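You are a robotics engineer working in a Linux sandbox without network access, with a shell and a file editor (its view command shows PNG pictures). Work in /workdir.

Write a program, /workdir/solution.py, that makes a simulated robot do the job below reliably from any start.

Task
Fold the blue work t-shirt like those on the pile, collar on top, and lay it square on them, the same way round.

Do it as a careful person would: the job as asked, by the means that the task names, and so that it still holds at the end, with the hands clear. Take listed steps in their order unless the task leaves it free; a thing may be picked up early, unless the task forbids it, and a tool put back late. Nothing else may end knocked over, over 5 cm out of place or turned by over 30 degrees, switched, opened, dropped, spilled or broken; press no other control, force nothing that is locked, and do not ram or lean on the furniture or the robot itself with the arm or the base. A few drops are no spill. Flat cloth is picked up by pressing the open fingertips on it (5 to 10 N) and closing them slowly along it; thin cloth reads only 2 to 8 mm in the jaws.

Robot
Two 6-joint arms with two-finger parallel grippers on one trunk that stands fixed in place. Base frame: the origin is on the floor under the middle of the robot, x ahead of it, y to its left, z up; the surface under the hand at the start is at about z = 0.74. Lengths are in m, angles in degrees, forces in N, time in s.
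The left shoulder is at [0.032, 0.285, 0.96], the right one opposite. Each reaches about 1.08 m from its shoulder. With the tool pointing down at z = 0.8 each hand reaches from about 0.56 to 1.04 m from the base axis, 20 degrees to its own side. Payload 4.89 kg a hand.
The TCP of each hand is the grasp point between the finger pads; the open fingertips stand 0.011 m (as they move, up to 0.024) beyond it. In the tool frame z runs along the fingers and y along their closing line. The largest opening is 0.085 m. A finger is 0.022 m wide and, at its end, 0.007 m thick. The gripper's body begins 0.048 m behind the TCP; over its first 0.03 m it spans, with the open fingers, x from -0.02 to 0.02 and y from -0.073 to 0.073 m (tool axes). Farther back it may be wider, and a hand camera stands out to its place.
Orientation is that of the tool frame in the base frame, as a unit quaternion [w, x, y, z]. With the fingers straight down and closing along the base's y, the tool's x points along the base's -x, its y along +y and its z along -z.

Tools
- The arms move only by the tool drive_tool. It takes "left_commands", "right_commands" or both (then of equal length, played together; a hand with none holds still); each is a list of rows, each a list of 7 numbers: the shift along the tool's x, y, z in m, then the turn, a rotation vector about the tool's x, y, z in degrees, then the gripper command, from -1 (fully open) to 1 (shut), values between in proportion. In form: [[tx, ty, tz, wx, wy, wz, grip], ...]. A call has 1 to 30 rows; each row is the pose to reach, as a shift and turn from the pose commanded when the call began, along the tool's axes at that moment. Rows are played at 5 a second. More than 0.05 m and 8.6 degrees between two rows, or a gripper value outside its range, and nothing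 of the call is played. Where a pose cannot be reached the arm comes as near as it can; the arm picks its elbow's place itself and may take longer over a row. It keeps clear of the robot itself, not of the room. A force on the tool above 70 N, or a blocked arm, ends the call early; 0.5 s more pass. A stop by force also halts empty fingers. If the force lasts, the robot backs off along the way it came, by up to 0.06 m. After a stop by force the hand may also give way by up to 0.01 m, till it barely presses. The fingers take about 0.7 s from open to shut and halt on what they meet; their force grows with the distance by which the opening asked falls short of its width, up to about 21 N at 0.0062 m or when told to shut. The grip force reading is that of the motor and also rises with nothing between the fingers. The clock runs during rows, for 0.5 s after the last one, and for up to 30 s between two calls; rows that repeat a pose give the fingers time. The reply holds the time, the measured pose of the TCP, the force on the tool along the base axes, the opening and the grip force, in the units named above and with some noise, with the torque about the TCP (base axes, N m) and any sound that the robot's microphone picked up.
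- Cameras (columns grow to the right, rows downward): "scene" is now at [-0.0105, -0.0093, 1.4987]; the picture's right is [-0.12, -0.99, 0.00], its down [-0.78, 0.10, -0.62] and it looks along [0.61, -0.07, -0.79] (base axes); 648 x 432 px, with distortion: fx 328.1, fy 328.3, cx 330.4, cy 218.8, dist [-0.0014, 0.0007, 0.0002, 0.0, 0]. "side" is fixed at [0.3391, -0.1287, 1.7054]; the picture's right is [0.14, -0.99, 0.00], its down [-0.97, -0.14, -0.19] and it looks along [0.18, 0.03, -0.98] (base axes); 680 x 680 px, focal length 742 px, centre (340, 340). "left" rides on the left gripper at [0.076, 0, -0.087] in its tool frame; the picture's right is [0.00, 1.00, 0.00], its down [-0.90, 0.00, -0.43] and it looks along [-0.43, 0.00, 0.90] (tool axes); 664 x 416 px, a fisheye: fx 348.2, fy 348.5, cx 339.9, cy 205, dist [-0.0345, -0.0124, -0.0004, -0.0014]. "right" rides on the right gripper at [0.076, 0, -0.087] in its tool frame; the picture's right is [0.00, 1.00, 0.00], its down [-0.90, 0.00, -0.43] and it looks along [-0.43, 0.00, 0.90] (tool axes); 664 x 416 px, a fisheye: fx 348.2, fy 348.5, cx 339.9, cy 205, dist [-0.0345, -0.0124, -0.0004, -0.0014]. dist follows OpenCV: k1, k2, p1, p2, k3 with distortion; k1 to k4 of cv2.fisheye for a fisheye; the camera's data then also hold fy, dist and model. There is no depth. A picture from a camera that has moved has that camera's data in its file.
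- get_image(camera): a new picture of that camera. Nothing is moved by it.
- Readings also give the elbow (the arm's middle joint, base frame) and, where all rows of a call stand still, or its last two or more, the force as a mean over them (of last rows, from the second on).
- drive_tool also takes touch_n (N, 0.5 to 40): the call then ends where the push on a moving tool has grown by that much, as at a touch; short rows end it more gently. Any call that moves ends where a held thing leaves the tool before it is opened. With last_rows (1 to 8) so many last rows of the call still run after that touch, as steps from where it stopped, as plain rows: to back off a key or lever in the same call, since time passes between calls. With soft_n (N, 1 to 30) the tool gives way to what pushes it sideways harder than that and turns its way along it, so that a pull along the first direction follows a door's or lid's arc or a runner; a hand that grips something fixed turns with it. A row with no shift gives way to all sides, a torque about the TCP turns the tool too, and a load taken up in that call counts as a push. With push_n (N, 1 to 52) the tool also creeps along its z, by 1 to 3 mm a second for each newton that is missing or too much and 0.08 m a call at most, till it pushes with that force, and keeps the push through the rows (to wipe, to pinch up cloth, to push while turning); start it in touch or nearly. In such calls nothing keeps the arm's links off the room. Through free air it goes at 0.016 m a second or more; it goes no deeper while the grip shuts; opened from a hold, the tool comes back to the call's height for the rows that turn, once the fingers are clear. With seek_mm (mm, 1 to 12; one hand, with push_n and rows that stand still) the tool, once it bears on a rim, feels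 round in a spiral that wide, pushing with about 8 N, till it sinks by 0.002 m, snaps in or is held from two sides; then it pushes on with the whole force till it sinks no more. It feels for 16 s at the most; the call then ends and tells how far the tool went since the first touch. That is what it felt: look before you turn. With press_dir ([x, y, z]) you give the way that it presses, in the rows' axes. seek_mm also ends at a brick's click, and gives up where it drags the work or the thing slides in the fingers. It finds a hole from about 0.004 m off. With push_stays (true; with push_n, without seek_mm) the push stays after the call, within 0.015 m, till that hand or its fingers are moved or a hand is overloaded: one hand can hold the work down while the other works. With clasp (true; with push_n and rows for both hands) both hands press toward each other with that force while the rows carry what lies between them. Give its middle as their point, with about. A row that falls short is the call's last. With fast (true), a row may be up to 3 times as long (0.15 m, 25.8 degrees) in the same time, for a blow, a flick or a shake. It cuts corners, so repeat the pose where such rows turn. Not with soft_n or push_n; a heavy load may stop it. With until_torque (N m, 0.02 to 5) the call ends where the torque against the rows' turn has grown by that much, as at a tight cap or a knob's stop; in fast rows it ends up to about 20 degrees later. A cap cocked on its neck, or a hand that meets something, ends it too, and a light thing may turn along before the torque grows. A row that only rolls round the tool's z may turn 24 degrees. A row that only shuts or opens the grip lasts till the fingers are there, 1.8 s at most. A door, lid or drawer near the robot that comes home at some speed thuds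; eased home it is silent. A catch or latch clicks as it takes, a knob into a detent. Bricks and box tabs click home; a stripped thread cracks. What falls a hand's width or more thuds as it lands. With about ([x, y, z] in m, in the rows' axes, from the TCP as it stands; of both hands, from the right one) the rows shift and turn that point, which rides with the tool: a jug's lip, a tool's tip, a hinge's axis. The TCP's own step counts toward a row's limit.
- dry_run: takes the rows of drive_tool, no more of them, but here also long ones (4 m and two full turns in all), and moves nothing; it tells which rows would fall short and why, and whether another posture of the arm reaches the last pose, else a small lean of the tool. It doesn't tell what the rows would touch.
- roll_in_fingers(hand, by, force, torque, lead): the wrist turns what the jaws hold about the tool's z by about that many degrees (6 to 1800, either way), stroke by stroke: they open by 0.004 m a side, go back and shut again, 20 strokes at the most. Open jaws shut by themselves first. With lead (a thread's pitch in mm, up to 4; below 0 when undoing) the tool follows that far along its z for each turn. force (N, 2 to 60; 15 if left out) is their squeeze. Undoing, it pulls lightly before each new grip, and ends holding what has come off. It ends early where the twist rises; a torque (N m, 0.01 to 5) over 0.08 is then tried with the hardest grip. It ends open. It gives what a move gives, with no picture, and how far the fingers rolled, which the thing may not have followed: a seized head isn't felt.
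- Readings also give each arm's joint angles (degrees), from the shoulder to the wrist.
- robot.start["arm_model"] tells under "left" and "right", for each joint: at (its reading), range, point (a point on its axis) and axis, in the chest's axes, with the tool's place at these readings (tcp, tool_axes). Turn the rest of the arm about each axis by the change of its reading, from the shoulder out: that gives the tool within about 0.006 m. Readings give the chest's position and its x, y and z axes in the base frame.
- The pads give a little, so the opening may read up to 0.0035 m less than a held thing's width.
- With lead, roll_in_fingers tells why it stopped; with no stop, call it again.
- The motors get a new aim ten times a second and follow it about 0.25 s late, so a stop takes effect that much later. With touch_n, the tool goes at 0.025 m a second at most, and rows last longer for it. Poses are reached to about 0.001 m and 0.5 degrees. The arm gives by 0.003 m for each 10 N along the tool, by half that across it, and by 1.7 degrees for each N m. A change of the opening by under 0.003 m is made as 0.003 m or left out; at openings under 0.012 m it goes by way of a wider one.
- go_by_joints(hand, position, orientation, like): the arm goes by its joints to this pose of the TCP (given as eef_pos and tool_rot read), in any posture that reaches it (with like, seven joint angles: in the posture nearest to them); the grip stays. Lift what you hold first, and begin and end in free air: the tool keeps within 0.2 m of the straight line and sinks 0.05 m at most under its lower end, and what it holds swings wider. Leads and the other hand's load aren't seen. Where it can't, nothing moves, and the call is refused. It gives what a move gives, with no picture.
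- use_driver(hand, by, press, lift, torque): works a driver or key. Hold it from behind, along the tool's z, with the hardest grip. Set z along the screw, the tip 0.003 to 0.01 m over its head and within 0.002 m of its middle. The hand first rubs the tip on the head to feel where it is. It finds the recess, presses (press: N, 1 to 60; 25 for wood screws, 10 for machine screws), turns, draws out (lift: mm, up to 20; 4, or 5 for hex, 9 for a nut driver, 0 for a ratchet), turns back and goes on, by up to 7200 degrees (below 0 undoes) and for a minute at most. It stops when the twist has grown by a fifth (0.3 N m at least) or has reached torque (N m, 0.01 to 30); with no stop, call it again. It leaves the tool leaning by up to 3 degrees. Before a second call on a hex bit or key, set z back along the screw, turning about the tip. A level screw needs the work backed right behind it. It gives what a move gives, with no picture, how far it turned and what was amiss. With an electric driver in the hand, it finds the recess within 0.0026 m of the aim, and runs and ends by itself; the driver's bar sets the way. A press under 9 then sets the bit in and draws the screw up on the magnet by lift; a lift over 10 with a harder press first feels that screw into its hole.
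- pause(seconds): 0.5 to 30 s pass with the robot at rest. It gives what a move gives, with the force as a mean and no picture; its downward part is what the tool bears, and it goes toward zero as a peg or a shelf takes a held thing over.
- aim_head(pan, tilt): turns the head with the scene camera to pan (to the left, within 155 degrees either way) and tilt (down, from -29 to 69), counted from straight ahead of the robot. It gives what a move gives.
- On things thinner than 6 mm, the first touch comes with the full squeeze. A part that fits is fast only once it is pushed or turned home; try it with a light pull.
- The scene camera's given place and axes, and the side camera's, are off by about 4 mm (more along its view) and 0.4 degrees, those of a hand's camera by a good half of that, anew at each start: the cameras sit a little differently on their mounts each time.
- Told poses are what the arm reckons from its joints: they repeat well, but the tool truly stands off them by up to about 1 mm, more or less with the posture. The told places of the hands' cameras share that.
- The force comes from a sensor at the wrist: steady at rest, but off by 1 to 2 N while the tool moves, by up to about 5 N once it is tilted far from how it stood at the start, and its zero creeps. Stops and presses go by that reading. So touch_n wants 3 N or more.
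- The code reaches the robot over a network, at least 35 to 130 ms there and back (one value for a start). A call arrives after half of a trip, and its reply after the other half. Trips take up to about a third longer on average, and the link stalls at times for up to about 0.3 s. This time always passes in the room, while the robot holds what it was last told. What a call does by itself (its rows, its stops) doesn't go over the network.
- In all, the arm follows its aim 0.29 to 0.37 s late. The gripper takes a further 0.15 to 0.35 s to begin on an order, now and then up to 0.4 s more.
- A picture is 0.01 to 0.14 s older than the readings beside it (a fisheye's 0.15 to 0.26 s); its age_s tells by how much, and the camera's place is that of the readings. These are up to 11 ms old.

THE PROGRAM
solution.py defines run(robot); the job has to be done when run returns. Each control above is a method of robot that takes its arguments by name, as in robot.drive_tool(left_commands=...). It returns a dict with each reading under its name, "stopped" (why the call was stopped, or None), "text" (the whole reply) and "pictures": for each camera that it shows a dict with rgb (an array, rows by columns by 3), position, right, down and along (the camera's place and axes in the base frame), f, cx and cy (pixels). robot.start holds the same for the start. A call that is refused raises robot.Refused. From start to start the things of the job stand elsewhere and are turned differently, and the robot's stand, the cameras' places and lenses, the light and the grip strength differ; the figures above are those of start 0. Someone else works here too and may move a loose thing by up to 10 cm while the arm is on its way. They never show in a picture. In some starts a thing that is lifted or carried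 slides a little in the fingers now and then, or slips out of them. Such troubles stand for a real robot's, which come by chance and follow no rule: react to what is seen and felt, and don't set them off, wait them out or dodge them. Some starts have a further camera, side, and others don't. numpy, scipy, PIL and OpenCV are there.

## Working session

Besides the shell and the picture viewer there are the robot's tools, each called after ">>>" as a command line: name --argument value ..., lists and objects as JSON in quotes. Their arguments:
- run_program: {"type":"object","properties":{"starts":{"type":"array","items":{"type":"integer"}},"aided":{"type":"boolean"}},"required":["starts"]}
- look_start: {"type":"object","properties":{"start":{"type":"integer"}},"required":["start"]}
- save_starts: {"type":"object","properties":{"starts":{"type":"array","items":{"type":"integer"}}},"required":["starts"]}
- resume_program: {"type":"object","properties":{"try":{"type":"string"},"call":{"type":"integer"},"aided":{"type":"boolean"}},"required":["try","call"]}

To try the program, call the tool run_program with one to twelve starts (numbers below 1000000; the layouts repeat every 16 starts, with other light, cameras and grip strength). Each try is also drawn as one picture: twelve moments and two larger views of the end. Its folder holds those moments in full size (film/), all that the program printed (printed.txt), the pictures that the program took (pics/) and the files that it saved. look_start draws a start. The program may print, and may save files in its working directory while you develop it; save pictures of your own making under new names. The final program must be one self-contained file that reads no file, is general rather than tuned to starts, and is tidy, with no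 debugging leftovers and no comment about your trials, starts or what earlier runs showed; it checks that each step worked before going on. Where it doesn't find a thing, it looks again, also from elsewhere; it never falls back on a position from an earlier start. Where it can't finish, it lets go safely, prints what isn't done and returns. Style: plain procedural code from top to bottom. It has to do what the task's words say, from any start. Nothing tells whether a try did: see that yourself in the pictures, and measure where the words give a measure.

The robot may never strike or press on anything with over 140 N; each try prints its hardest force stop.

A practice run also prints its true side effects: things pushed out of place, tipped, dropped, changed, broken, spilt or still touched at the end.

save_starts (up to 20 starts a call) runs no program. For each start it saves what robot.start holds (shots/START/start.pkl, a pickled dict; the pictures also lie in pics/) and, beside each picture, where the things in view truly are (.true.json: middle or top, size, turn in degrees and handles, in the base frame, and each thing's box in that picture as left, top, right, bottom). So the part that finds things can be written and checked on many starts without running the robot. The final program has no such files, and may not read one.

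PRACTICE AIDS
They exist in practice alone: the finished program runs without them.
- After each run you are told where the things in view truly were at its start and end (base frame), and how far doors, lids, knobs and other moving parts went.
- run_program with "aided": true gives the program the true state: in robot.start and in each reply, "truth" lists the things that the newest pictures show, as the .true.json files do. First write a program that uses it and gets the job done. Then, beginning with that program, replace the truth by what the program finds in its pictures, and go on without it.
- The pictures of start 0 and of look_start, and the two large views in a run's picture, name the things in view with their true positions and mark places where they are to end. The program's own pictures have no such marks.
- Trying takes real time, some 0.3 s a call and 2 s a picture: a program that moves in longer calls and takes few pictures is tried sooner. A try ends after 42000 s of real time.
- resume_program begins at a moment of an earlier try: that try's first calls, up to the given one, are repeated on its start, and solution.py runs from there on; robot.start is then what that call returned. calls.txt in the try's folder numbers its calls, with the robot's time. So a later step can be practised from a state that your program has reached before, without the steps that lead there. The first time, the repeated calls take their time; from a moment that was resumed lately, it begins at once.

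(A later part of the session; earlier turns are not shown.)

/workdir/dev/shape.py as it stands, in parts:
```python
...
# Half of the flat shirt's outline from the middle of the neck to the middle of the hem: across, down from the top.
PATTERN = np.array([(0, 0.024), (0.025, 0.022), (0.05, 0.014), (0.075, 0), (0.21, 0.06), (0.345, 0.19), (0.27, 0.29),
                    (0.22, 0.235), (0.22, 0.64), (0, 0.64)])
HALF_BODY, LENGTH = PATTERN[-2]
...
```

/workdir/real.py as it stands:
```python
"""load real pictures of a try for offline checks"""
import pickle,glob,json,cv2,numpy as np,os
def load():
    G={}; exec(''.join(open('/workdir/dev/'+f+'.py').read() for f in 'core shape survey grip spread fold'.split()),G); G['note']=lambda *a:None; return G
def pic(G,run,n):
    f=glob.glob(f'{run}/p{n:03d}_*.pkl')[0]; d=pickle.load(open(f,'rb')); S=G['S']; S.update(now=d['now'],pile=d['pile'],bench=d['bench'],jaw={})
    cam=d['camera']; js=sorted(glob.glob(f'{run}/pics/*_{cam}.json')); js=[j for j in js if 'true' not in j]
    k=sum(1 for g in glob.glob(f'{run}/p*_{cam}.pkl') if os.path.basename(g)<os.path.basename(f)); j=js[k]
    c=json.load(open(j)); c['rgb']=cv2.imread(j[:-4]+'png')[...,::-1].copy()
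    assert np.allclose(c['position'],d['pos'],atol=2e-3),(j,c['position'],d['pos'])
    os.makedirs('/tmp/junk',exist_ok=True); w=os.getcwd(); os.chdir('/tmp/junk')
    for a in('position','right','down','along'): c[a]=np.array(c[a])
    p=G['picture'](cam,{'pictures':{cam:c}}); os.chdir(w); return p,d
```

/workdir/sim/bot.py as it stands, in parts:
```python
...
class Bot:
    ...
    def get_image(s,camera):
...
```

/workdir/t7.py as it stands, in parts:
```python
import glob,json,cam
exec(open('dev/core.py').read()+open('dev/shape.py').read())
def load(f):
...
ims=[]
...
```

View /workdir/v/m0.png

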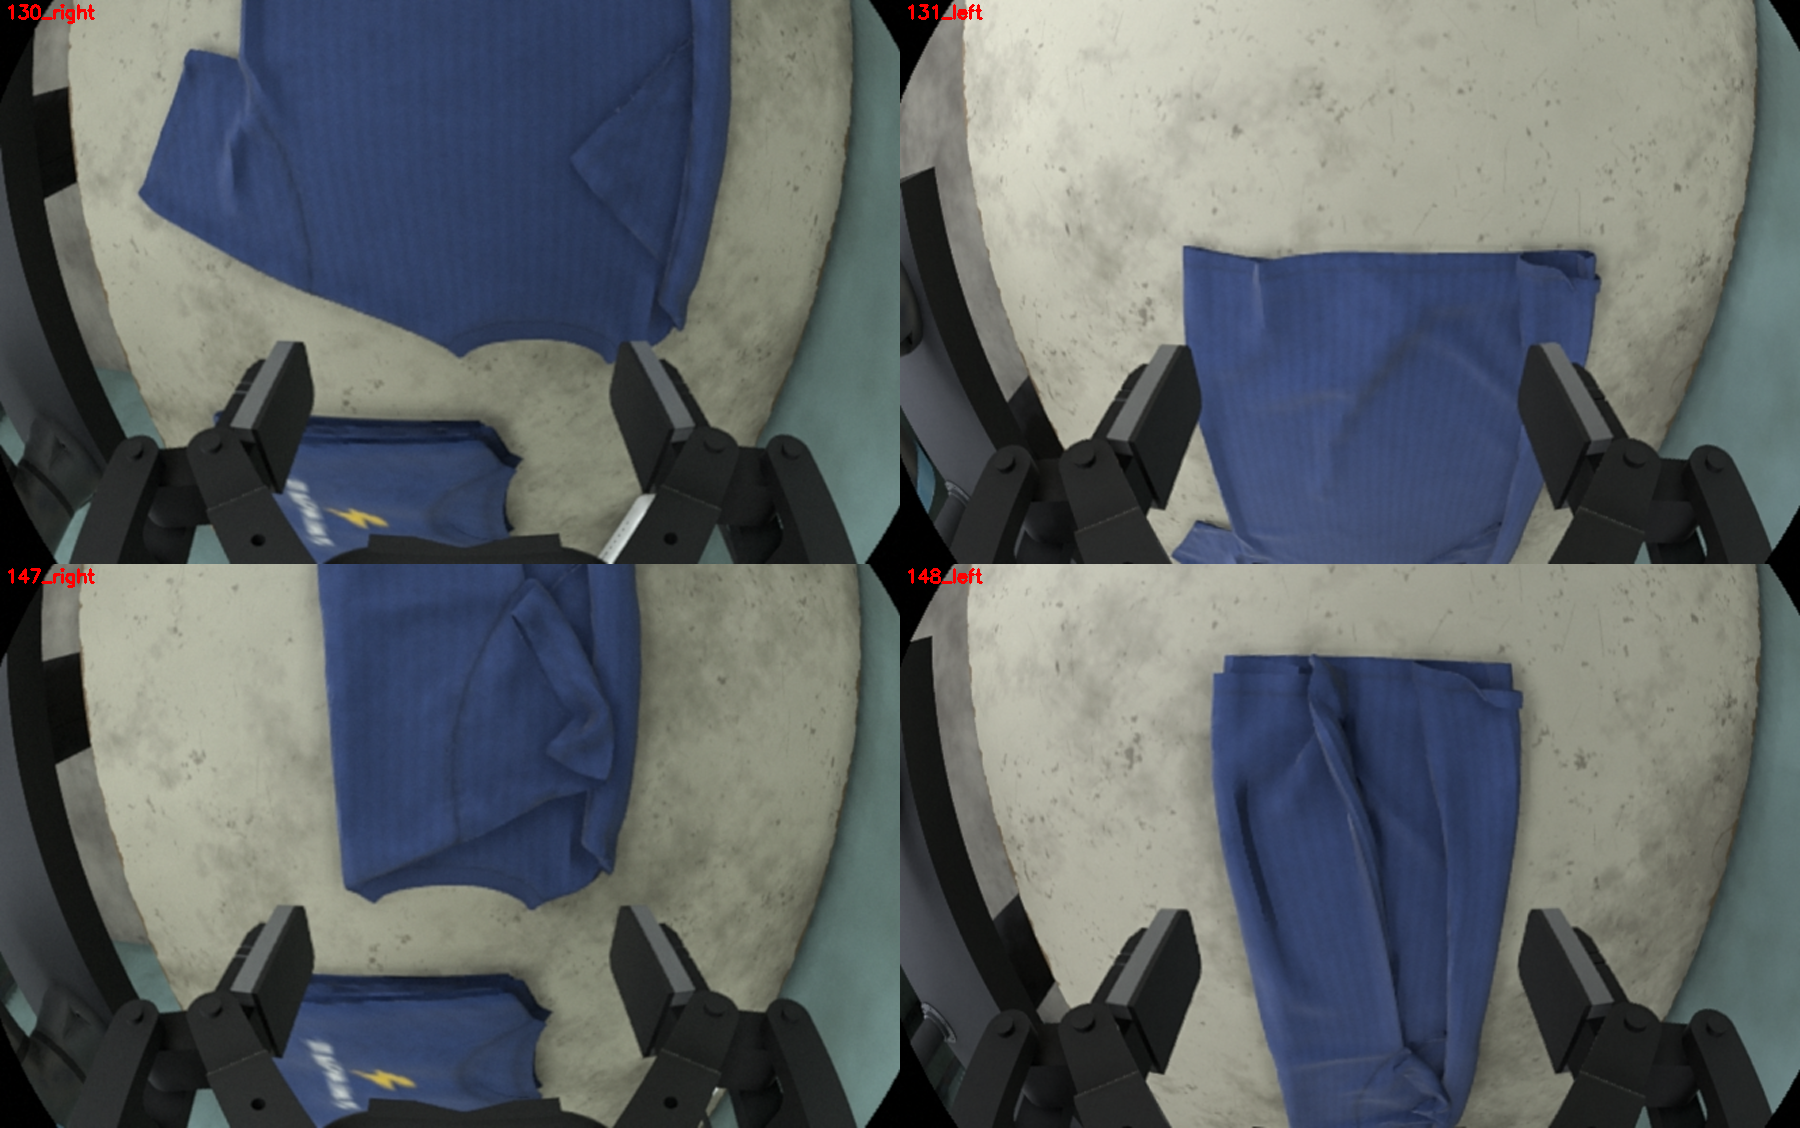

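```bash
cd /workdir; sed -n 176,195p runs/014_start6/log.txt | grep -v truth | cut -c1-200; cat runs/014_start6/calls.txt | sed -n 112,126p | cut -c1-200
```

```text
hanging 0.392 29 0.757
t=186.0 n=18 real=99 | l [0.758 0.719 0.876] F[-0.1, -2.3, 1.0] w=0.0041 | r [ 0.761 -0.024  0.877] F[-0.4, 1.3, 0.3] w=0.0048
   pic 40 scene
near end [0.437, 0.45] [0.435, 0.491] [0.56, 0.103] blunt False off 0.103 left
t=189.5 n=1 real=51 | l [0.759 0.72  0.875] F[-0.1, -0.8, 0.0] w=0.0448 | r [ 0.762 -0.025  0.875] F[0.3, 0.1, -0.2] w=0.0033
t=191.7 n=8 real=43 | l [0.436 0.451 0.882] F[-0.4, -0.1, 0.2] w=0.0448 | r [ 0.761 -0.025  0.875] F[0.0, 0.4, -0.4] w=0.0033
   pic 41 left
target left [0.437, 0.45] [1.0, 0.0] 0.045 -> [0.45, 0.456] [1.0, 0.021]
t=195.0 n=5 real=71 | l [0.45  0.456 0.766] F[-0.4, -0.9, 5.1] w=0.0333 | r [ 0.762 -0.025  0.875] F[-0.2, 0.2, -0.2] w=0.0033
   >> stops so far: 1, the hardest at 101 N / stopped in row 2 (left hand): the force on the tool passed its limit at 101 N (the readings are from after the stop); the commanded pose is now the measur
t=196.9 n=2 real=51 | l [0.451 0.457 0.766] F[-1.8, -1.7, 9.3] w=0.0067 | r [ 0.762 -0.025  0.875] F[0.5, 0.1, -0.3] w=0.0033
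   >> stops so far: 1, the hardest at 101 N
t=197.8 n=1 real=27 | l [0.451 0.457 0.766] F[0.0, -0.9, 5.0] w=0.0041 | r [ 0.762 -0.025  0.875] F[0.3, 0.1, -0.7] w=0.0033
   >> stops so far: 1, the hardest at 101 N
t=200.6 n=11 real=77 | l [0.501 0.495 1.398] F[-0.9, -1.5, -0.7] w=0.0041 | r [ 0.499 -0.073  1.399] F[0.5, 0.2, 0.0] w=0.0033
   >> stops so far: 1, the hardest at 101 N / stopped in row 3 (right hand): the force on the tool changed by as much as was asked; the commanded pose now lies on the row's line, as far along as the t
t=203.2 n=7 real=57 | l [0.5   0.535 1.399] F[-0.2, -2.9, -0.6] w=0.0041 | r [ 0.5   -0.113  1.4  ] F[0.3, 2.7, 0.0] w=0.0033
112 177.1 s drive_tool
113 180.5 s drive_tool
114 181.7 s aim_head
115 181.7 s get_image
116 186.0 s drive_tool
117 187.2 s aim_head
118 187.3 s get_image
119 189.5 s drive_tool
120 191.7 s drive_tool
121 191.8 s get_image
122 195.0 s drive_tool
123 196.9 s drive_tool
124 197.8 s drive_tool
125 200.6 s drive_tool
126 203.2 s drive_tool
```

```bash
cd /workdir; cp solution.py old/solution_014.py; mkdir -p old/dev014; cp dev/*.py old/dev014/; cat > solution.py <<'E'
import time
def run(robot):
    t=time.time()
    for _ in range(8):
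        robot.get_image(camera="scene")
    print("wall", round(t%10000), round(time.time()%10000))
E
```

```text
(no output)
```

>>> resume_program --try "014_start0" --call 2

```text
start 0: the program ran to its end; ended at 6 s after 8 calls; force stops 0; side effects: none; picture: runs/015_start0/film.png
truly, at the start (base frame, m): blue work t-shirt middle [0.54, -0.075, 0.781], its own corners (two of the hem, then the upper outer ends) [[0.399, -0.052, 0.742], [0.538, -0.056, 0.741], [0.467, -0.164, 0.743], [0.46, -0.007, 0.741]], the middle of its top edge [0.68, -0.062, 0.749], 13% lying open; folded blue work t-shirt middle [0.542, -0.512, 0.769], turned -89.0 degrees; folded blue work t-shirt middle [0.559, -0.508, 0.749], turned -92.0 degrees
truly, at the end (base frame, m): blue work t-shirt middle [0.54, -0.075, 0.781], its own corners (two of the hem, then the upper outer ends) [[0.399, -0.052, 0.742], [0.538, -0.056, 0.741], [0.467, -0.164, 0.743], [0.46, -0.007, 0.741]], the middle of its top edge [0.68, -0.062, 0.749], 13% lying open
wall 7917 7920
```

>>> resume_program --try "014_start1" --call 2

```text
start 1: the program ran to its end; ended at 4 s after 8 calls; force stops 0; side effects: none; picture: runs/016_start1/film.png
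truly, at the start (base frame, m): blue work t-shirt middle [0.53, 0.131, 0.781], its own corners (two of the hem, then the upper outer ends) [[0.387, 0.139, 0.742], [0.525, 0.149, 0.741], [0.466, 0.035, 0.743], [0.443, 0.19, 0.741]], the middle of its top edge [0.667, 0.158, 0.749], 13% lying open; folded blue work t-shirt middle [0.465, -0.241, 0.769], turned -71.0 degrees; folded blue work t-shirt middle [0.476, -0.235, 0.749], turned -74.0 degrees
truly, at the end (base frame, m): blue work t-shirt middle [0.53, 0.131, 0.781], its own corners (two of the hem, then the upper outer ends) [[0.387, 0.139, 0.742], [0.525, 0.149, 0.741], [0.466, 0.035, 0.743], [0.443, 0.19, 0.741]], the middle of its top edge [0.667, 0.158, 0.749], 13% lying open; folded blue work t-shirt middle [0.465, -0.241, 0.769], turned -71.0 degrees
wall 7944 7948
```

```bash
cd /workdir; cp old/solution_014.py solution.py; cat > t11.py <<'E'
import real,re,cv2,numpy as np
G=real.load(); ims=[]
for k in (2,3,6,7,14,0):
    run=f'runs/014_start{k}'; L=open(run+'/log.txt').read().split('\n')
    idx=[i for i,l in enumerate(L) if l.startswith('collar') and l.rstrip().endswith(', 90.0]')][0]
    n=[int(l.split()[1]) for l in L[:idx] if l.strip().startswith('pic') and 'scene' in l][-1]
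    p,d=real.pic(G,run,n); im=p['rgb'][...,::-1].copy(); cv2.putText(im,str(k),(5,25),0,1,(0,0,255),2); ims.append(im)
    print(k,[l for l in L[:idx] if l.startswith('t=')][-5:-3], d['truth']['own_corners'])
cv2.imwrite('v/m0.png',np.vstack([np.hstack(ims[:3]),np.hstack(ims[3:])]))
E
python3 t11.py
```

```text
2 ['t=169.6 n=7 real=53 | l [0.502 0.342 1.401] F[0.1, -4.4, -0.9] w=0.0015 | r [ 0.5   -0.329  1.398] F[-0.3, 2.8, -1.3] w=0.0032', 't=175.6 n=20 real=89 | l [0.912 0.455 0.807] F[-0.2, -3.3, 0.0] w=0.0015 | r [ 0.87  -0.209  0.806] F[-0.3, 2.4, 0.0] w=0.0032'] [[0.531, 0.293, 0.924], [0.489, 0.355, 1.382], [0.459, -0.199, 1.243], [0.52, -0.216, 0.847]]
3 ['t=111.1 n=8 real=87 | l [0.554 0.448 1.4  ] F[0.0, -3.1, -0.8] w=0.0037 | r [ 0.554 -0.279  1.399] F[0.1, 2.8, -1.0] w=0.0037', 't=117.5 n=20 real=108 | l [1.074 0.574 0.796] F[-1.0, -3.2, -0.8] w=0.0037 | r [ 1.02  -0.147  0.804] F[1.0, 3.0, -0.8] w=0.0037'] [[0.537, 0.465, 1.379], [0.631, 0.335, 0.988], [0.592, -0.2, 0.959], [0.545, -0.044, 1.178]]
6 ['t=112.0 n=8 real=52 | l [0.5  0.53 1.4 ] F[0.3, -3.1, 0.1] w=0.0048 | r [ 0.501 -0.114  1.398] F[0.2, 2.1, -0.4] w=0.0044', 't=117.9 n=20 real=103 | l [0.914 0.626 0.809] F[-0.2, -1.8, 1.3] w=0.0048 | r [ 0.87  -0.008  0.809] F[-0.1, 2.0, 0.6] w=0.0044'] [[0.491, 0.54, 1.391], [0.531, 0.486, 0.957], [0.539, -0.05, 0.864], [0.484, 0.014, 1.21]]
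7 ['t=122.3 n=8 real=48 | l [0.501 0.31  1.4  ] F[-0.6, -2.9, -0.4] w=0.0024 | r [ 0.505 -0.314  1.396] F[0.5, 2.8, -1.2] w=0.0024', 't=128.5 n=20 real=108 | l [0.912 0.377 0.808] F[-0.8, -3.2, -0.3] w=0.0024 | r [ 0.903 -0.246  0.804] F[0.4, 2.6, -0.4] w=0.0024'] [[0.537, 0.117, 0.986], [0.487, 0.324, 1.388], [0.47, -0.238, 1.269], [0.533, -0.197, 0.826]]
14 ['t=149.6 n=7 real=56 | l [0.501 0.321 1.4  ] F[-0.3, -3.5, 0.3] w=0.0029 | r [ 0.503 -0.322  1.396] F[-0.3, 2.1, -0.8] w=0.0036', 't=155.4 n=19 real=106 | l [0.971 0.399 0.809] F[0.0, -2.4, 0.8] w=0.0029 | r [ 0.927 -0.235  0.807] F[0.5, 2.0, -0.3] w=0.0036'] [[0.558, 0.276, 0.97], [0.486, 0.335, 1.38], [0.474, -0.191, 1.227], [0.524, -0.228, 0.856]]
0 ['t=91.4 n=8 real=54 | l [0.5   0.313 1.4  ] F[0.4, -2.0, -0.1] w=0.0036 | r [ 0.502 -0.312  1.397] F[0.1, 2.2, -0.7] w=0.0045', 't=98.3 n=23 real=129 | l [0.913 0.372 0.805] F[-0.4, -2.4, -0.1] w=0.0036 | r [ 0.848 -0.246  0.805] F[0.4, 2.0, -0.2] w=0.0045'] [[0.487, -0.382, 1.044], [0.473, -0.252, 1.287], [0.493, 0.319, 1.376], [0.526, 0.01, 0.771]]
```

View /workdir/v/m0.png

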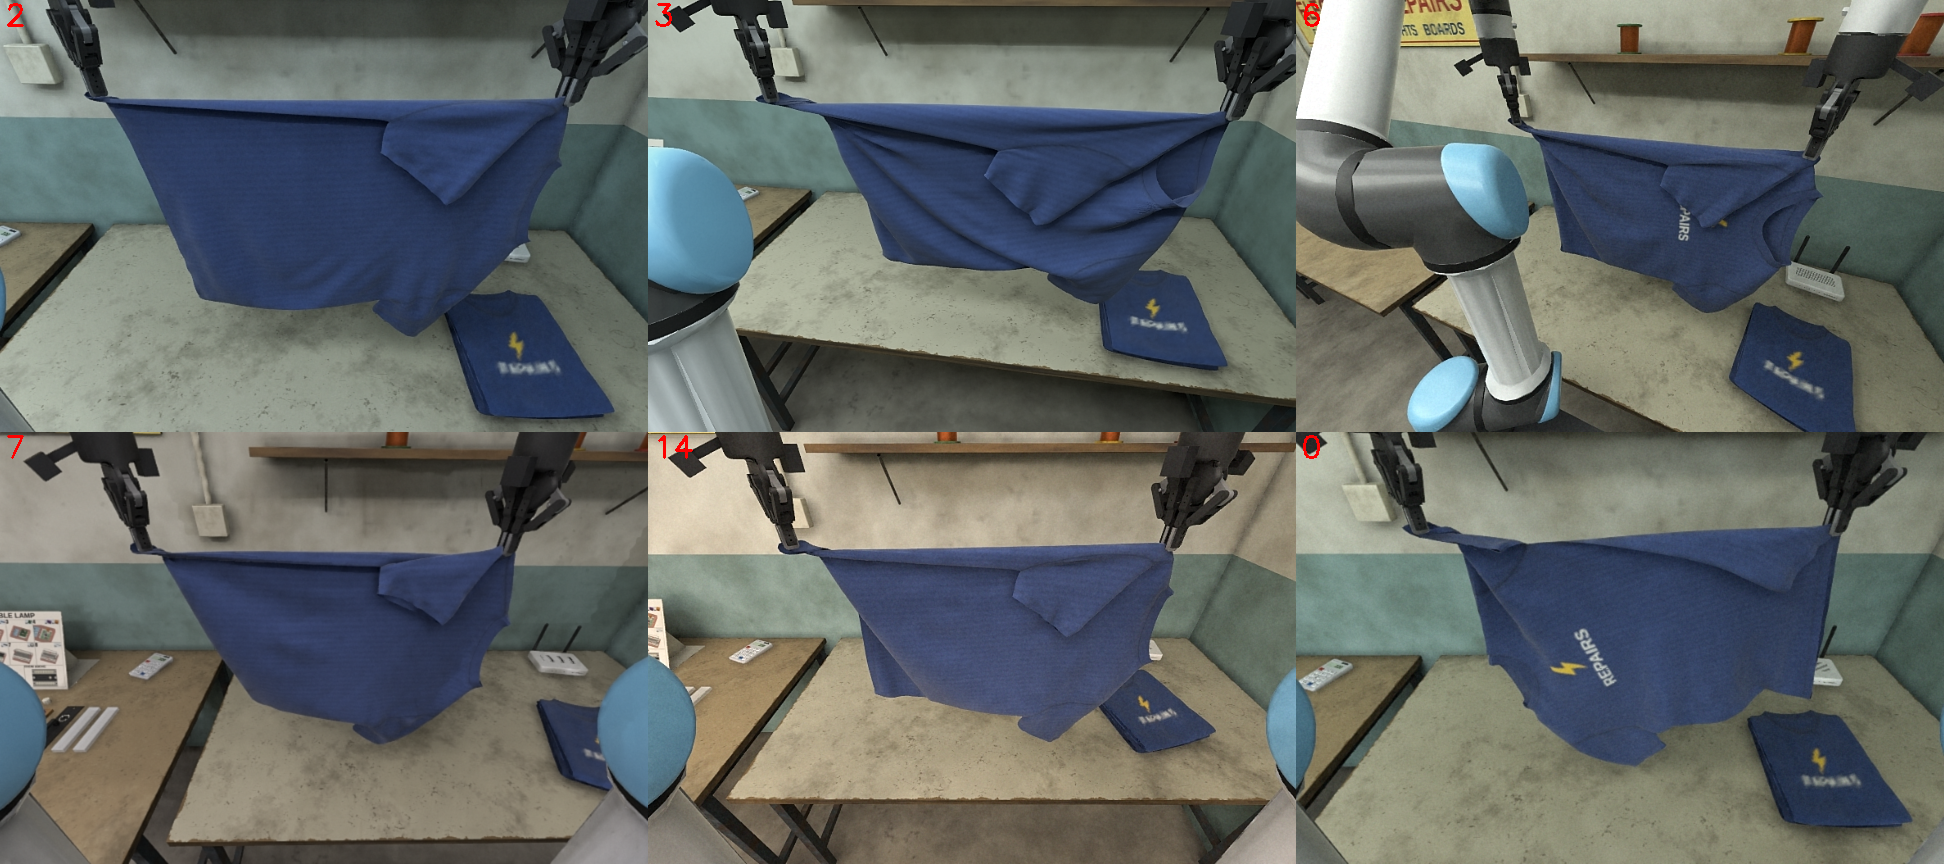

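```bash
cd /workdir; python3 - <<'E'
import re
for k in [0,1,2,3,5,6,7,8,9,11,13,14]:
    L=[l for l in open(f'runs/014_start{k}/log.txt').read().split('\n') if not l.strip().startswith(('truth','pic','>>'))]
    out=[]
    for i,l in enumerate(L):
        if l.startswith('no grasp'): out.append('NOGRASP')
        if l.startswith('target'):
            h=l.split()[1][0]; kind=l.split('->')[0].split()[-1]
            if l.rstrip().endswith('->'): out.append(f'{h}{kind}:unseen'); continue
            T=[x for x in L[i+1:i+8] if x.startswith('t=')][:4]
            w=[re.search(r'\| '+h+r' .*?F\[.*?, .*?, (.*?)\] w=([\d.]+)',x) for x in T]
            if len(w)>=4: out.append(f"{h}{kind}:F{float(w[0][1]):.0f}/{float(w[1][1]):.0f} w{float(w[1][2])*1000:.1f}>{float(w[3][2])*1000:.1f}")
            else: out.append(f'{h}{kind}:?')
    print(k,' | '.join(out))
E
```

```text
0 l0.02:F19/22 w21.6>3.9 | r0.045:F7/11 w3.3>3.3 | l0.045:F7/13 w6.0>3.6 | r0:F5/9 w4.8>4.5 | r0.045:unseen | l0.02:F5/9 w3.9>3.6 | r0.045:F10/18 w7.2>4.5 | l0.045:F9/14 w2.7>2.7 | r0.045:F6/10 w5.1>3.6 | r0:unseen | r0.045:F7/12 w3.9>3.6 | l0.045:F7/11 w4.5>45.3
1 r0.02:F15/23 w16.7>4.8 | l0.045:F11/16 w5.5>3.5 | r0.045:F5/7 w4.0>3.5 | l0.045:F13/28 w5.3>4.8 | r0.045:F7/11 w3.5>3.5 | r0:F4/5 w2.9>2.9 | NOGRASP | r0.02:F6/9 w4.4>3.5 | l0.045:unseen | l0.045:unseen | l0.045:unseen | l0.045:unseen | l0.045:unseen | l0.045:unseen
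2 l0.02:F17/30 w6.5>3.2 | r0.045:F5/6 w3.6>3.2 | l0.045:F6/9 w3.6>3.2 | r0.045:F4/6 w3.6>3.6 | r0:unseen | r0.045:F10/19 w9.5>8.0 | l0.045:F7/14 w4.8>4.8 | r0.045:F8/10 w3.6>3.6 | l0.045:F11/14 w4.1>1.5 | r0.045:F6/10 w4.1>3.6 | r0:F4/5 w3.2>3.2 | r0.03:F7/10 w3.6>3.6 | l0.03:F7/10 w3.2>3.2 | l0:F8/13 w0.0>44.9 | r0:F8/10 w2.4>44.9
3 r0.02:F11/19 w5.3>4.7 | l0.045:F9/14 w5.9>4.7 | r0.045:F2/2 w4.0>3.7 | l0.045:F8/13 w3.7>4.0 | r0.045:F8/9 w2.5>2.5 | r0:F4/6 w3.7>3.7 | NOGRASP | r0:F6/9 w4.0>3.1 | l0.045:F7/10 w4.3>4.3 | r0.045:F5/6 w3.1>3.1 | r0.045:F4/6 w4.3>4.3 | l0.045:F11/19 w4.7>45.6
5 l0.02:F20/36 w10.3>4.8 | r0.045:F11/19 w3.9>2.3 | l0.045:F10/14 w4.4>4.4 | r0:F8/11 w4.4>3.9 | r0.045:unseen | l0.02:F7/9 w3.2>2.8 | r0.045:F8/10 w4.8>3.9 | l0.045:F10/14 w3.7>3.7 | r0.045:F7/8 w2.8>3.2 | r0:unseen | r0.045:F6/10 w4.4>4.8 | l0.045:F10/14 w4.8>44.9
6 r0.02:F16/25 w5.9>4.1 | l0.045:F8/11 w5.2>3.7 | r0.045:F6/10 w4.1>3.7 | l0.045:F7/15 w10.7>4.8 | r0.045:F7/12 w3.3>3.3 | r0:F5/9 w4.4>4.4 | NOGRASP | r0.02:F5/8 w3.3>3.0 | l0.045:F13/18 w8.5>4.1 | r0.045:F9/10 w4.8>4.8 | l0.045:F5/9 w6.7>4.1 | l0.045:unseen | r0.045:?
7 r0.02:F20/35 w6.8>4.0 | l0.045:F9/13 w4.0>3.2 | r0.045:F9/13 w4.4>4.8 | l0.045:F9/11 w4.4>2.8 | r0.045:F9/14 w4.8>4.4 | r0:F5/8 w2.4>2.4 | l0.045:F10/17 w5.2>4.0 | r0:F5/9 w4.0>4.0 | l0.045:F8/15 w7.6>2.4 | r0:F7/9 w3.6>2.4 | r0.03:F8/24 w4.4>4.4 | l0.03:F9/4 w4.8>4.4 | l0:F9/14 w1.2>44.8 | r0:F7/11 w2.8>45.2
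8 l0.02:F15/29 w7.6>5.3 | r0.045:F8/11 w5.5>4.8 | l0.045:F7/11 w4.4>4.4 | r0:unseen | r0.045:F7/9 w5.3>3.7 | l0.045:F7/7 w3.2>3.2 | r0.045:F7/11 w4.4>3.9 | r0:unseen | r0.045:F7/14 w10.8>6.4 | l0.045:F8/10 w3.9>3.7 | l0.045:F6/12 w3.9>3.7 | r0.045:F7/10 w3.9>3.9 | r0:unseen
9 l0.02:F19/25 w6.5>4.1 | r0.045:F11/18 w6.1>4.8 | l0.045:F7/9 w4.4>3.1 | r0:unseen | r0.045:F12/20 w6.1>4.1 | l0.045:F6/9 w3.1>3.1 | r0.045:F7/13 w3.7>3.1 | r0:F10/15 w2.0>1.7 | r0.045:F4/6 w4.4>4.1 | l0.045:F6/8 w4.4>6.1 | l0.045:unseen | r0.045:unseen | l0:F6/7 w4.1>3.7 | r0.045:F13/22 w5.1>4.1 | l0.045:F8/12 w4.1>44.9
11 r0.02:F16/28 w3.5>3.2 | l0.045:F10/12 w6.5>3.5 | l0.045:F8/10 w4.3>3.5 | r0.045:F7/11 w4.9>4.1 | r0:unseen | r0.045:F7/12 w4.9>2.7 | l0.045:unseen | l0.045:unseen | l0.045:unseen | l0.045:F14/22 w6.7>4.9 | r0.045:F7/11 w6.5>3.5 | l0.045:F9/13 w4.9>2.4 | r0.045:F8/11 w3.2>2.7 | r0:F6/9 w4.3>44.8
13 l0.02:F17/30 w6.0>4.0 | r0.045:F5/8 w5.6>4.8 | l0.045:F7/12 w3.6>3.6 | r0:unseen | r0.045:F7/9 w4.0>4.4 | l0.045:F9/13 w3.6>3.6 | r0.045:F6/8 w4.0>4.0 | r0:unseen | r0.045:F11/18 w12.0>2.0 | l0.045:unseen | l0.045:F3/3 w0.0>44.8 | l0.045:F5/7 w2.0>2.0 | r0.045:F6/9 w3.6>3.6 | l0.045:F7/3 w3.2>44.8 | r0.045:F8/8 w2.8>44.8
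14 r0.02:F5/11 w41.3>3.6 | l0.045:F8/13 w4.3>4.0 | r0.045:F7/12 w3.6>4.0 | l0.045:F10/16 w6.5>6.5 | r0.045:F8/12 w4.3>4.0 | l0.045:F10/13 w4.0>4.0 | r0.045:F6/13 w3.6>4.0 | r0:F4/8 w3.6>3.6 | l0.045:F11/18 w6.5>5.6 | r0:F6/8 w3.2>3.2 | l0.045:F9/14 w4.0>45.6 | r0:F4/8 w3.6>45.6
```

```bash
cd /workdir; grep -v "^   >>" runs/014_start1/log.txt | sed -n '/hanging 0.696/,$p' | head -22 | cut -c1-230; python3 - <<'E'
import real,cv2,numpy as np,re
G=real.load(); ims=[]
for k,pat in ((1,'hanging 0.696'),):
    run=f'runs/014_start{k}'; L=open(run+'/log.txt').read().split('\n')
    idx=[i for i,l in enumerate(L) if l.startswith(pat)][0]
    ns=[int(l.split()[1]) for l in L[idx:] if l.strip().startswith('pic')][:2]
    for n in ns: ims.append(cv2.resize(real.pic(G,run,n)[0]['rgb'][...,::-1].copy(),(648,420)))
for k in (11,9,13,0,6):
    run=f'runs/014_start{k}'; L=open(run+'/log.txt').read().split('\n')
    for i,l in enumerate(L):
        if l.startswith('target') and l.rstrip().endswith('0.045 ->'):
            n=[int(x.split()[1]) for x in L[:i] if x.strip().startswith('pic') and l.split()[1] in x][-1]
            p=real.pic(G,run,n)[0]; im=p['rgb'][...,::-1].copy(); xy=eval(re.search(r'\[.*?\]',l)[0]); u,v,_=G['project'](p,np.array([*xy,0.744])); cv2.circle(im,(int(u),int(v)),5,(0,0,255),2)
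            cv2.putText(im,f'{k} {l[:40]}',(5,25),0,0.6,(0,0,255),2); ims.append(cv2.resize(im,(648,420))); break
while len(ims)%4: ims.append(ims[0]*0)
cv2.imwrite('v/m0.png',cv2.resize(np.vstack([np.hstack(ims[i:i+4]) for i in range(0,len(ims),4)]),None,fx=0.7,fy=0.7,interpolation=cv2.INTER_AREA))
E
```

```text
hanging 0.696 0 0.0
t=150.2 n=11 real=80 | l [0.419 0.62  1.049] F[-0.2, -0.6, -0.1] w=0.0451 | r [ 0.552 -0.079  1.215] F[0.5, -0.5, 0.2] w=0.0035
   truth scene [[0.566, 0.172, 0.754], [0.636, -0.054, 0.763], [0.51, -0.02, 1.091], [0.483, 0.124, 0.741]] [0.509, -0.097, 0.815] 0.12 1.206
   pic 31 scene
t=155.0 n=11 real=95 | l [ 0.69  -0.02   0.879] F[-0.4, -0.7, 0.5] w=0.0451 | r [ 0.552 -0.079  1.215] F[0.3, 0.9, -0.3] w=0.0035
   truth left [[0.566, 0.172, 0.754], [0.636, -0.054, 0.763], [0.512, -0.021, 1.091], [0.483, 0.124, 0.741]] [0.509, -0.097, 0.815] 0.12 1.206
   pic 32 left
target left [0.694, -0.019] [0.0, -1.0] 0.045 ->
t=158.7 n=10 real=104 | l [0.422 0.62  1.052] F[-0.4, -1.4, -0.1] w=0.0451 | r [ 0.552 -0.079  1.215] F[0.3, 0.4, -0.4] w=0.0035
   truth scene [[0.566, 0.172, 0.754], [0.636, -0.054, 0.763], [0.512, -0.02, 1.091], [0.483, 0.124, 0.741]] [0.509, -0.098, 0.815] 0.12 1.206
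   pic 33 scene
t=162.0 n=11 real=93 | l [ 0.694 -0.02   0.88 ] F[-0.2, -0.5, 0.5] w=0.0451 | r [ 0.553 -0.079  1.216] F[0.6, 0.0, 0.0] w=0.0035
   truth left [[0.566, 0.172, 0.754], [0.636, -0.054, 0.763], [0.512, -0.021, 1.091], [0.483, 0.124, 0.741]] [0.51, -0.097, 0.815] 0.12 1.206
   pic 34 left
target left [0.694, -0.019] [0.0, -1.0] 0.045 ->
t=164.8 n=10 real=77 | l [0.416 0.619 1.05 ] F[-0.1, -0.4, 0.0] w=0.0451 | r [ 0.552 -0.079  1.215] F[0.2, 0.5, -0.6] w=0.0035
t=168.4 n=10 real=88 | l [0.42 0.62 1.05] F[-0.3, -0.1, 0.3] w=0.0451 | r [0.55  0.121 1.56 ] F[0.0, 2.3, 0.1] w=0.0035
   truth scene [[0.593, 0.107, 0.874], [0.64, 0.155, 1.11], [0.571, 0.202, 1.441], [0.522, 0.125, 0.898]] [0.494, 0.127, 1.164] 0.07 1.564
   pic 35 scene
hanging 0.704 0 0.0
t=173.1 n=11 real=77 | l [0.42  0.62  1.051] F[-0.1, -0.2, 0.4] w=0.0451 | r [ 0.552 -0.078  1.222] F[0.1, -0.4, 0.2] w=0.0033
   truth scene [[0.557, 0.171, 0.754], [0.615, -0.017, 0.774], [0.512, -0.022, 1.096], [0.505, 0.132, 0.741]] [0.519, -0.101, 0.82] 0.11 1.213
```

View /workdir/v/m0.png

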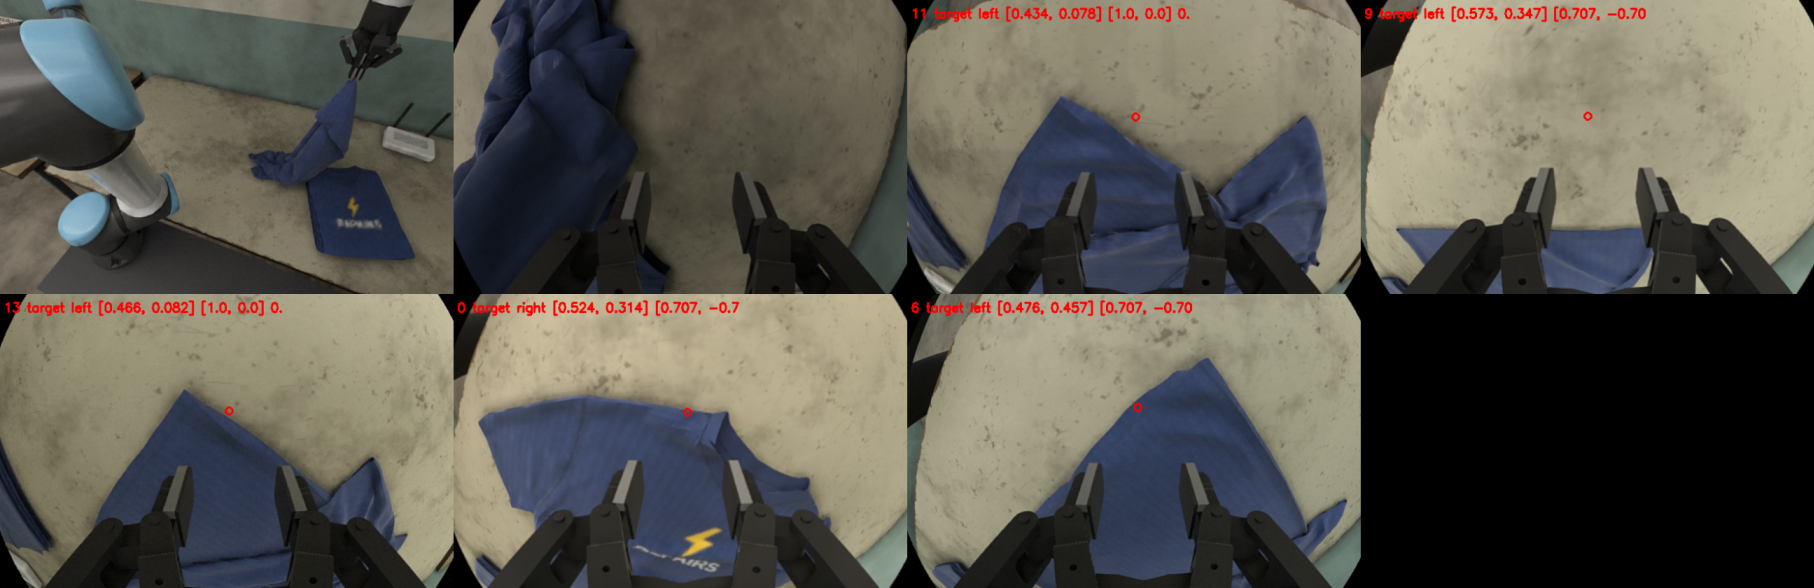

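```bash
cd /workdir; cat > t12.py <<'E'
import real,cv2,numpy as np
G=real.load(); ims=[]
for k in (2,6,14,7):
    run=f'runs/014_start{k}'; L=open(run+'/log.txt').read().split('\n')
    idx=[i for i,l in enumerate(L) if l.startswith('collar') and l.rstrip().endswith(', 90.0]')][0]
    ns=[int(l.split()[1]) for l in L[:idx] if l.strip().startswith('pic')][-2:]
    p,d=real.pic(G,run,ns[0]); neck=np.array(d['truth']['neck'][:2])
    sh=G['shirt_in'](p)[0]; e=G['outline'](sh)
    # neck peaks
    b=G['bends'](e,4); near=np.linalg.norm(e-neck,axis=1)<0.11
    pk=[max(np.flatnonzero(near&((e[:,0]-neck[0])*s>0.03)),key=lambda i:-e[i,1]) for s in(-1,1)]
    a,c=e[pk]; ax=G['unit'](a-c); tw=-G['leftward'](ax); o=(a+c)/2
    print(k,'neck width',np.linalg.norm(a-c).round(3),'bearing',round(G['bearing'](tw),1),'neck',((neck-o)@np.array([ax,tw]).T).round(3),'truth',((np.array(d['truth']['own_corners'])[:,:2]-o)@np.array([ax,tw]).T).round(3).tolist())
    U,V=np.meshgrid(np.arange(-0.2,0.42,0.0013),np.arange(-0.04,0.74,0.0013)); pts=G['level'](o+U[...,None]*ax+V[...,None]*tw,0.743)
    im=np.zeros(U.shape+(3,),'u1')
    for n,m in ((ns[0],V<0.4),(ns[1],V>=0.4)):
        q=real.pic(G,run,n)[0]; u,v,ok=G['project'](q,pts); im[m]=cv2.remap(q['rgb'][...,::-1].copy(),u.astype('f4'),v.astype('f4'),cv2.INTER_LINEAR)[m]
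    for x in np.arange(-0.2,0.42,0.1): im[:,int(round((x+0.2)/0.0013))]=(0,0,255) if abs(x)<.01 else (0,200,200)
    for y in np.arange(0,0.74,0.1): im[int((y+0.04)/0.0013)]=(0,200,200)
    ims.append(im)
    q=(e-o)@np.array([ax,tw]).T; q=q[(q[:,1]<0.36)&(q[:,0]>-0.08)]
    print('   ',cv2.approxPolyDP((q*1000).astype(np.int32)[:,None],3,False)[:,0].tolist())
cv2.imwrite('v/m0.png',np.hstack(ims))
E
python3 t12.py
```

```text
2 neck width 0.129 bearing 91.4 neck [-0.01   0.009] truth [[0.181, 0.676], [-0.083, 0.663], [-0.042, 0.156], [0.341, 0.15]]
    [[358, 166], [341, 149], [253, 95], [118, 33], [68, 1], [31, 14], [-3, 17], [-64, 0], [-77, 14], [-79, 303], [-12, 295], [71, 294], [154, 302], [225, 316], [232, 273], [242, 272], [276, 285], [283, 283], [300, 247], [357, 170]]
6 neck width 0.177 bearing 99.1 neck [0.009 0.002] truth [[-0.138, 0.649], [0.107, 0.687], [0.35, 0.183], [0.005, 0.171]]
    [[364, 204], [353, 187], [324, 159], [215, 79], [103, 18], [88, 0], [54, 10], [2, 6], [-18, 22], [-33, 26], [-64, 19], [-77, 11], [-77, 309], [-1, 309], [77, 318], [166, 339], [211, 355], [223, 297], [230, 296], [266, 315], [277, 312], [363, 207]]
14 neck width 0.117 bearing 99.7 neck [-0.022  0.011] truth [[-0.075, 0.614], [-0.185, 0.612], [-0.063, 0.164], [0.299, 0.212]]
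    [[309, 234], [300, 216], [215, 137], [175, 92], [68, 16], [61, 1], [34, 13], [6, 18], [-61, 0], [-77, 12], [-78, 299], [20, 309], [150, 345], [160, 315], [199, 331], [214, 329], [309, 238]]
7 neck width 0.121 bearing 96.6 neck [-0.013  0.011] truth [[-0.022, 0.513], [-0.134, 0.619], [-0.104, 0.103], [0.307, 0.2]]
    [[323, 219], [314, 197], [249, 138], [104, 32], [72, 15], [60, 0], [34, 16], [-1, 21], [-32, 14], [-64, 0], [-78, 7], [-79, 296], [-43, 294], [51, 302], [179, 332], [185, 327], [187, 307], [192, 302], [217, 314], [236, 316], [323, 223]]
```

View /workdir/v/m0.png

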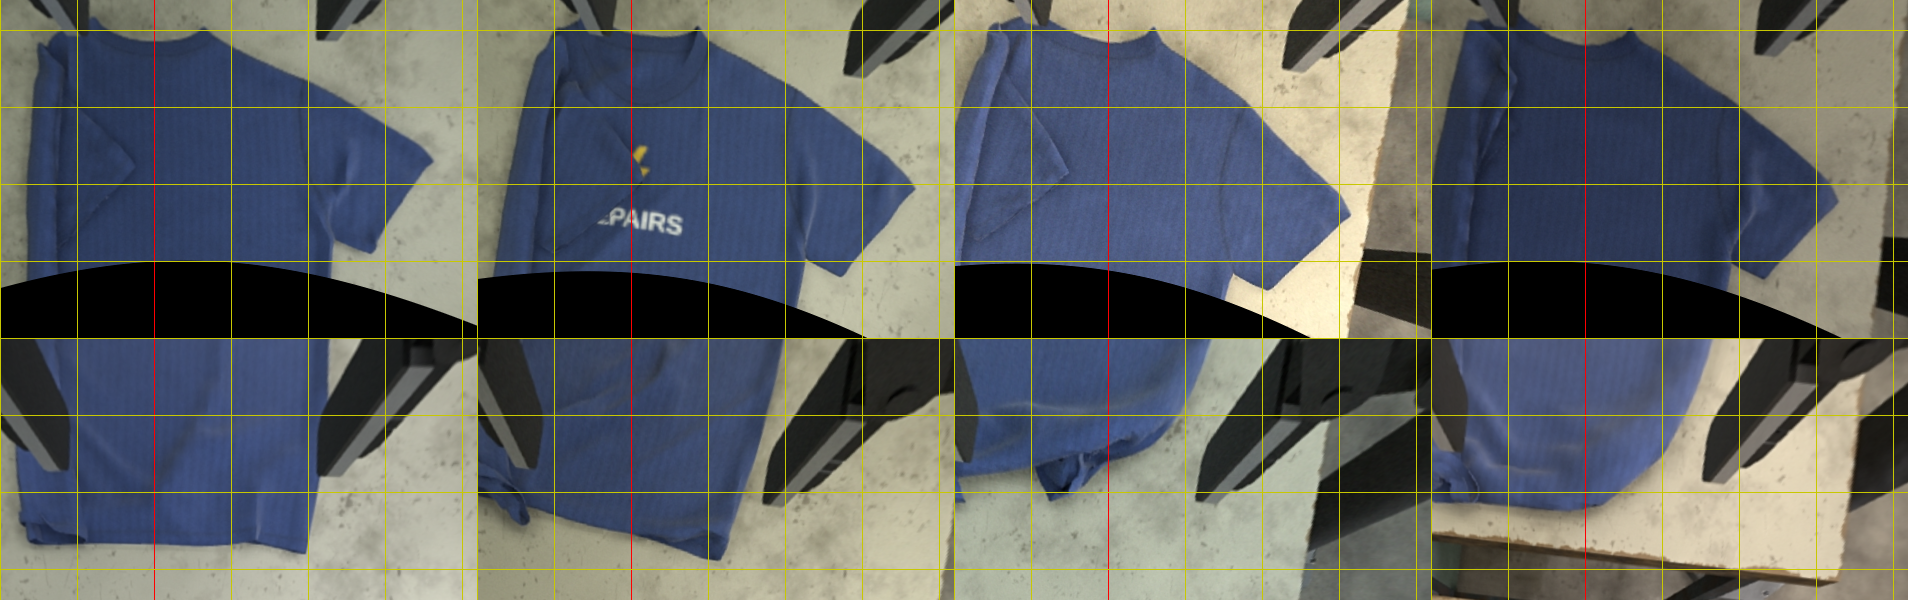

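```bash
cd /workdir; python3 - <<'E'
import re
s=open('dev/shape.py').read()
s=s.replace("""PATTERN = np.array([(0, 0.024), (0.025, 0.022), (0.05, 0.014), (0.075, 0), (0.21, 0.06), (0.345, 0.19), (0.27, 0.29),
                    (0.22, 0.235), (0.22, 0.64), (0, 0.64)])""","""PATTERN = np.array([(0, 0.018), (0.025, 0.016), (0.05, 0.01), (0.072, 0), (0.21, 0.064), (0.372, 0.155), (0.3, 0.277),
                    (0.24, 0.262), (0.238, 0.675), (0, 0.675)])""")
open('dev/shape.py','w').write(s)
E
cat > t13.py <<'E'
# dataset of head pictures after a lay
import real,cv2,numpy as np,glob,pickle
G=real.load(); data=[]
for run in sorted(glob.glob('runs/01[34]_start*')):
    L=open(run+'/log.txt').read().split('\n')
    if not glob.glob(run+'/p0*.pkl'): continue
    for i,l in enumerate(L):
        if l.startswith('hanging') and float(l.split()[-1])>0.1:
            nxt=[x for x in L[i+1:i+7]]
            ts=[x for x in nxt if x.startswith('t=')]
            pics=[j for j,x in enumerate(nxt) if x.strip().startswith('pic') and 'scene' in x]
            if not pics: continue
            n=int(nxt[pics[0]].split()[1])
            try: p,d=real.pic(G,run,n)
            except Exception as e: print(run,n,'fail',e); continue
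            sh,seen,tone=G['shirt_in'](p)
            data.append(dict(run=run,n=n,depth=float(l.split()[1]),span=float(l.split()[-1]),shirt=sh,seen=seen,truth=d['truth'],now=d['now'],pile=d['pile'],bench=d['bench'],print=int(l.split()[2])))
pickle.dump(data,open('/tmp/lays.pkl','wb')); print(len(data))
E
python3 t13.py; ls runs/013_start0 | head -30 | tr '\n' ' '
```

```text
118
calls.txt d001_tip.png d002_blunt.png d003_nocollar.png d004_tip.png d005_tip.png d006_tip.png d007_head_trouble.png d008_side_trouble.png film film.png log.txt p001_scene.pkl p002_left.pkl p003_right.pkl p004_scene.pkl p005_scene.pkl p006_right.pkl p007_scene.pkl p008_left.pkl p009_left.pkl p010_scene.pkl p011_scene.pkl p012_right.pkl p013_scene.pkl p014_scene.pkl p015_left.pkl p016_scene.pkl p017_scene.pkl p018_right.pkl 
```

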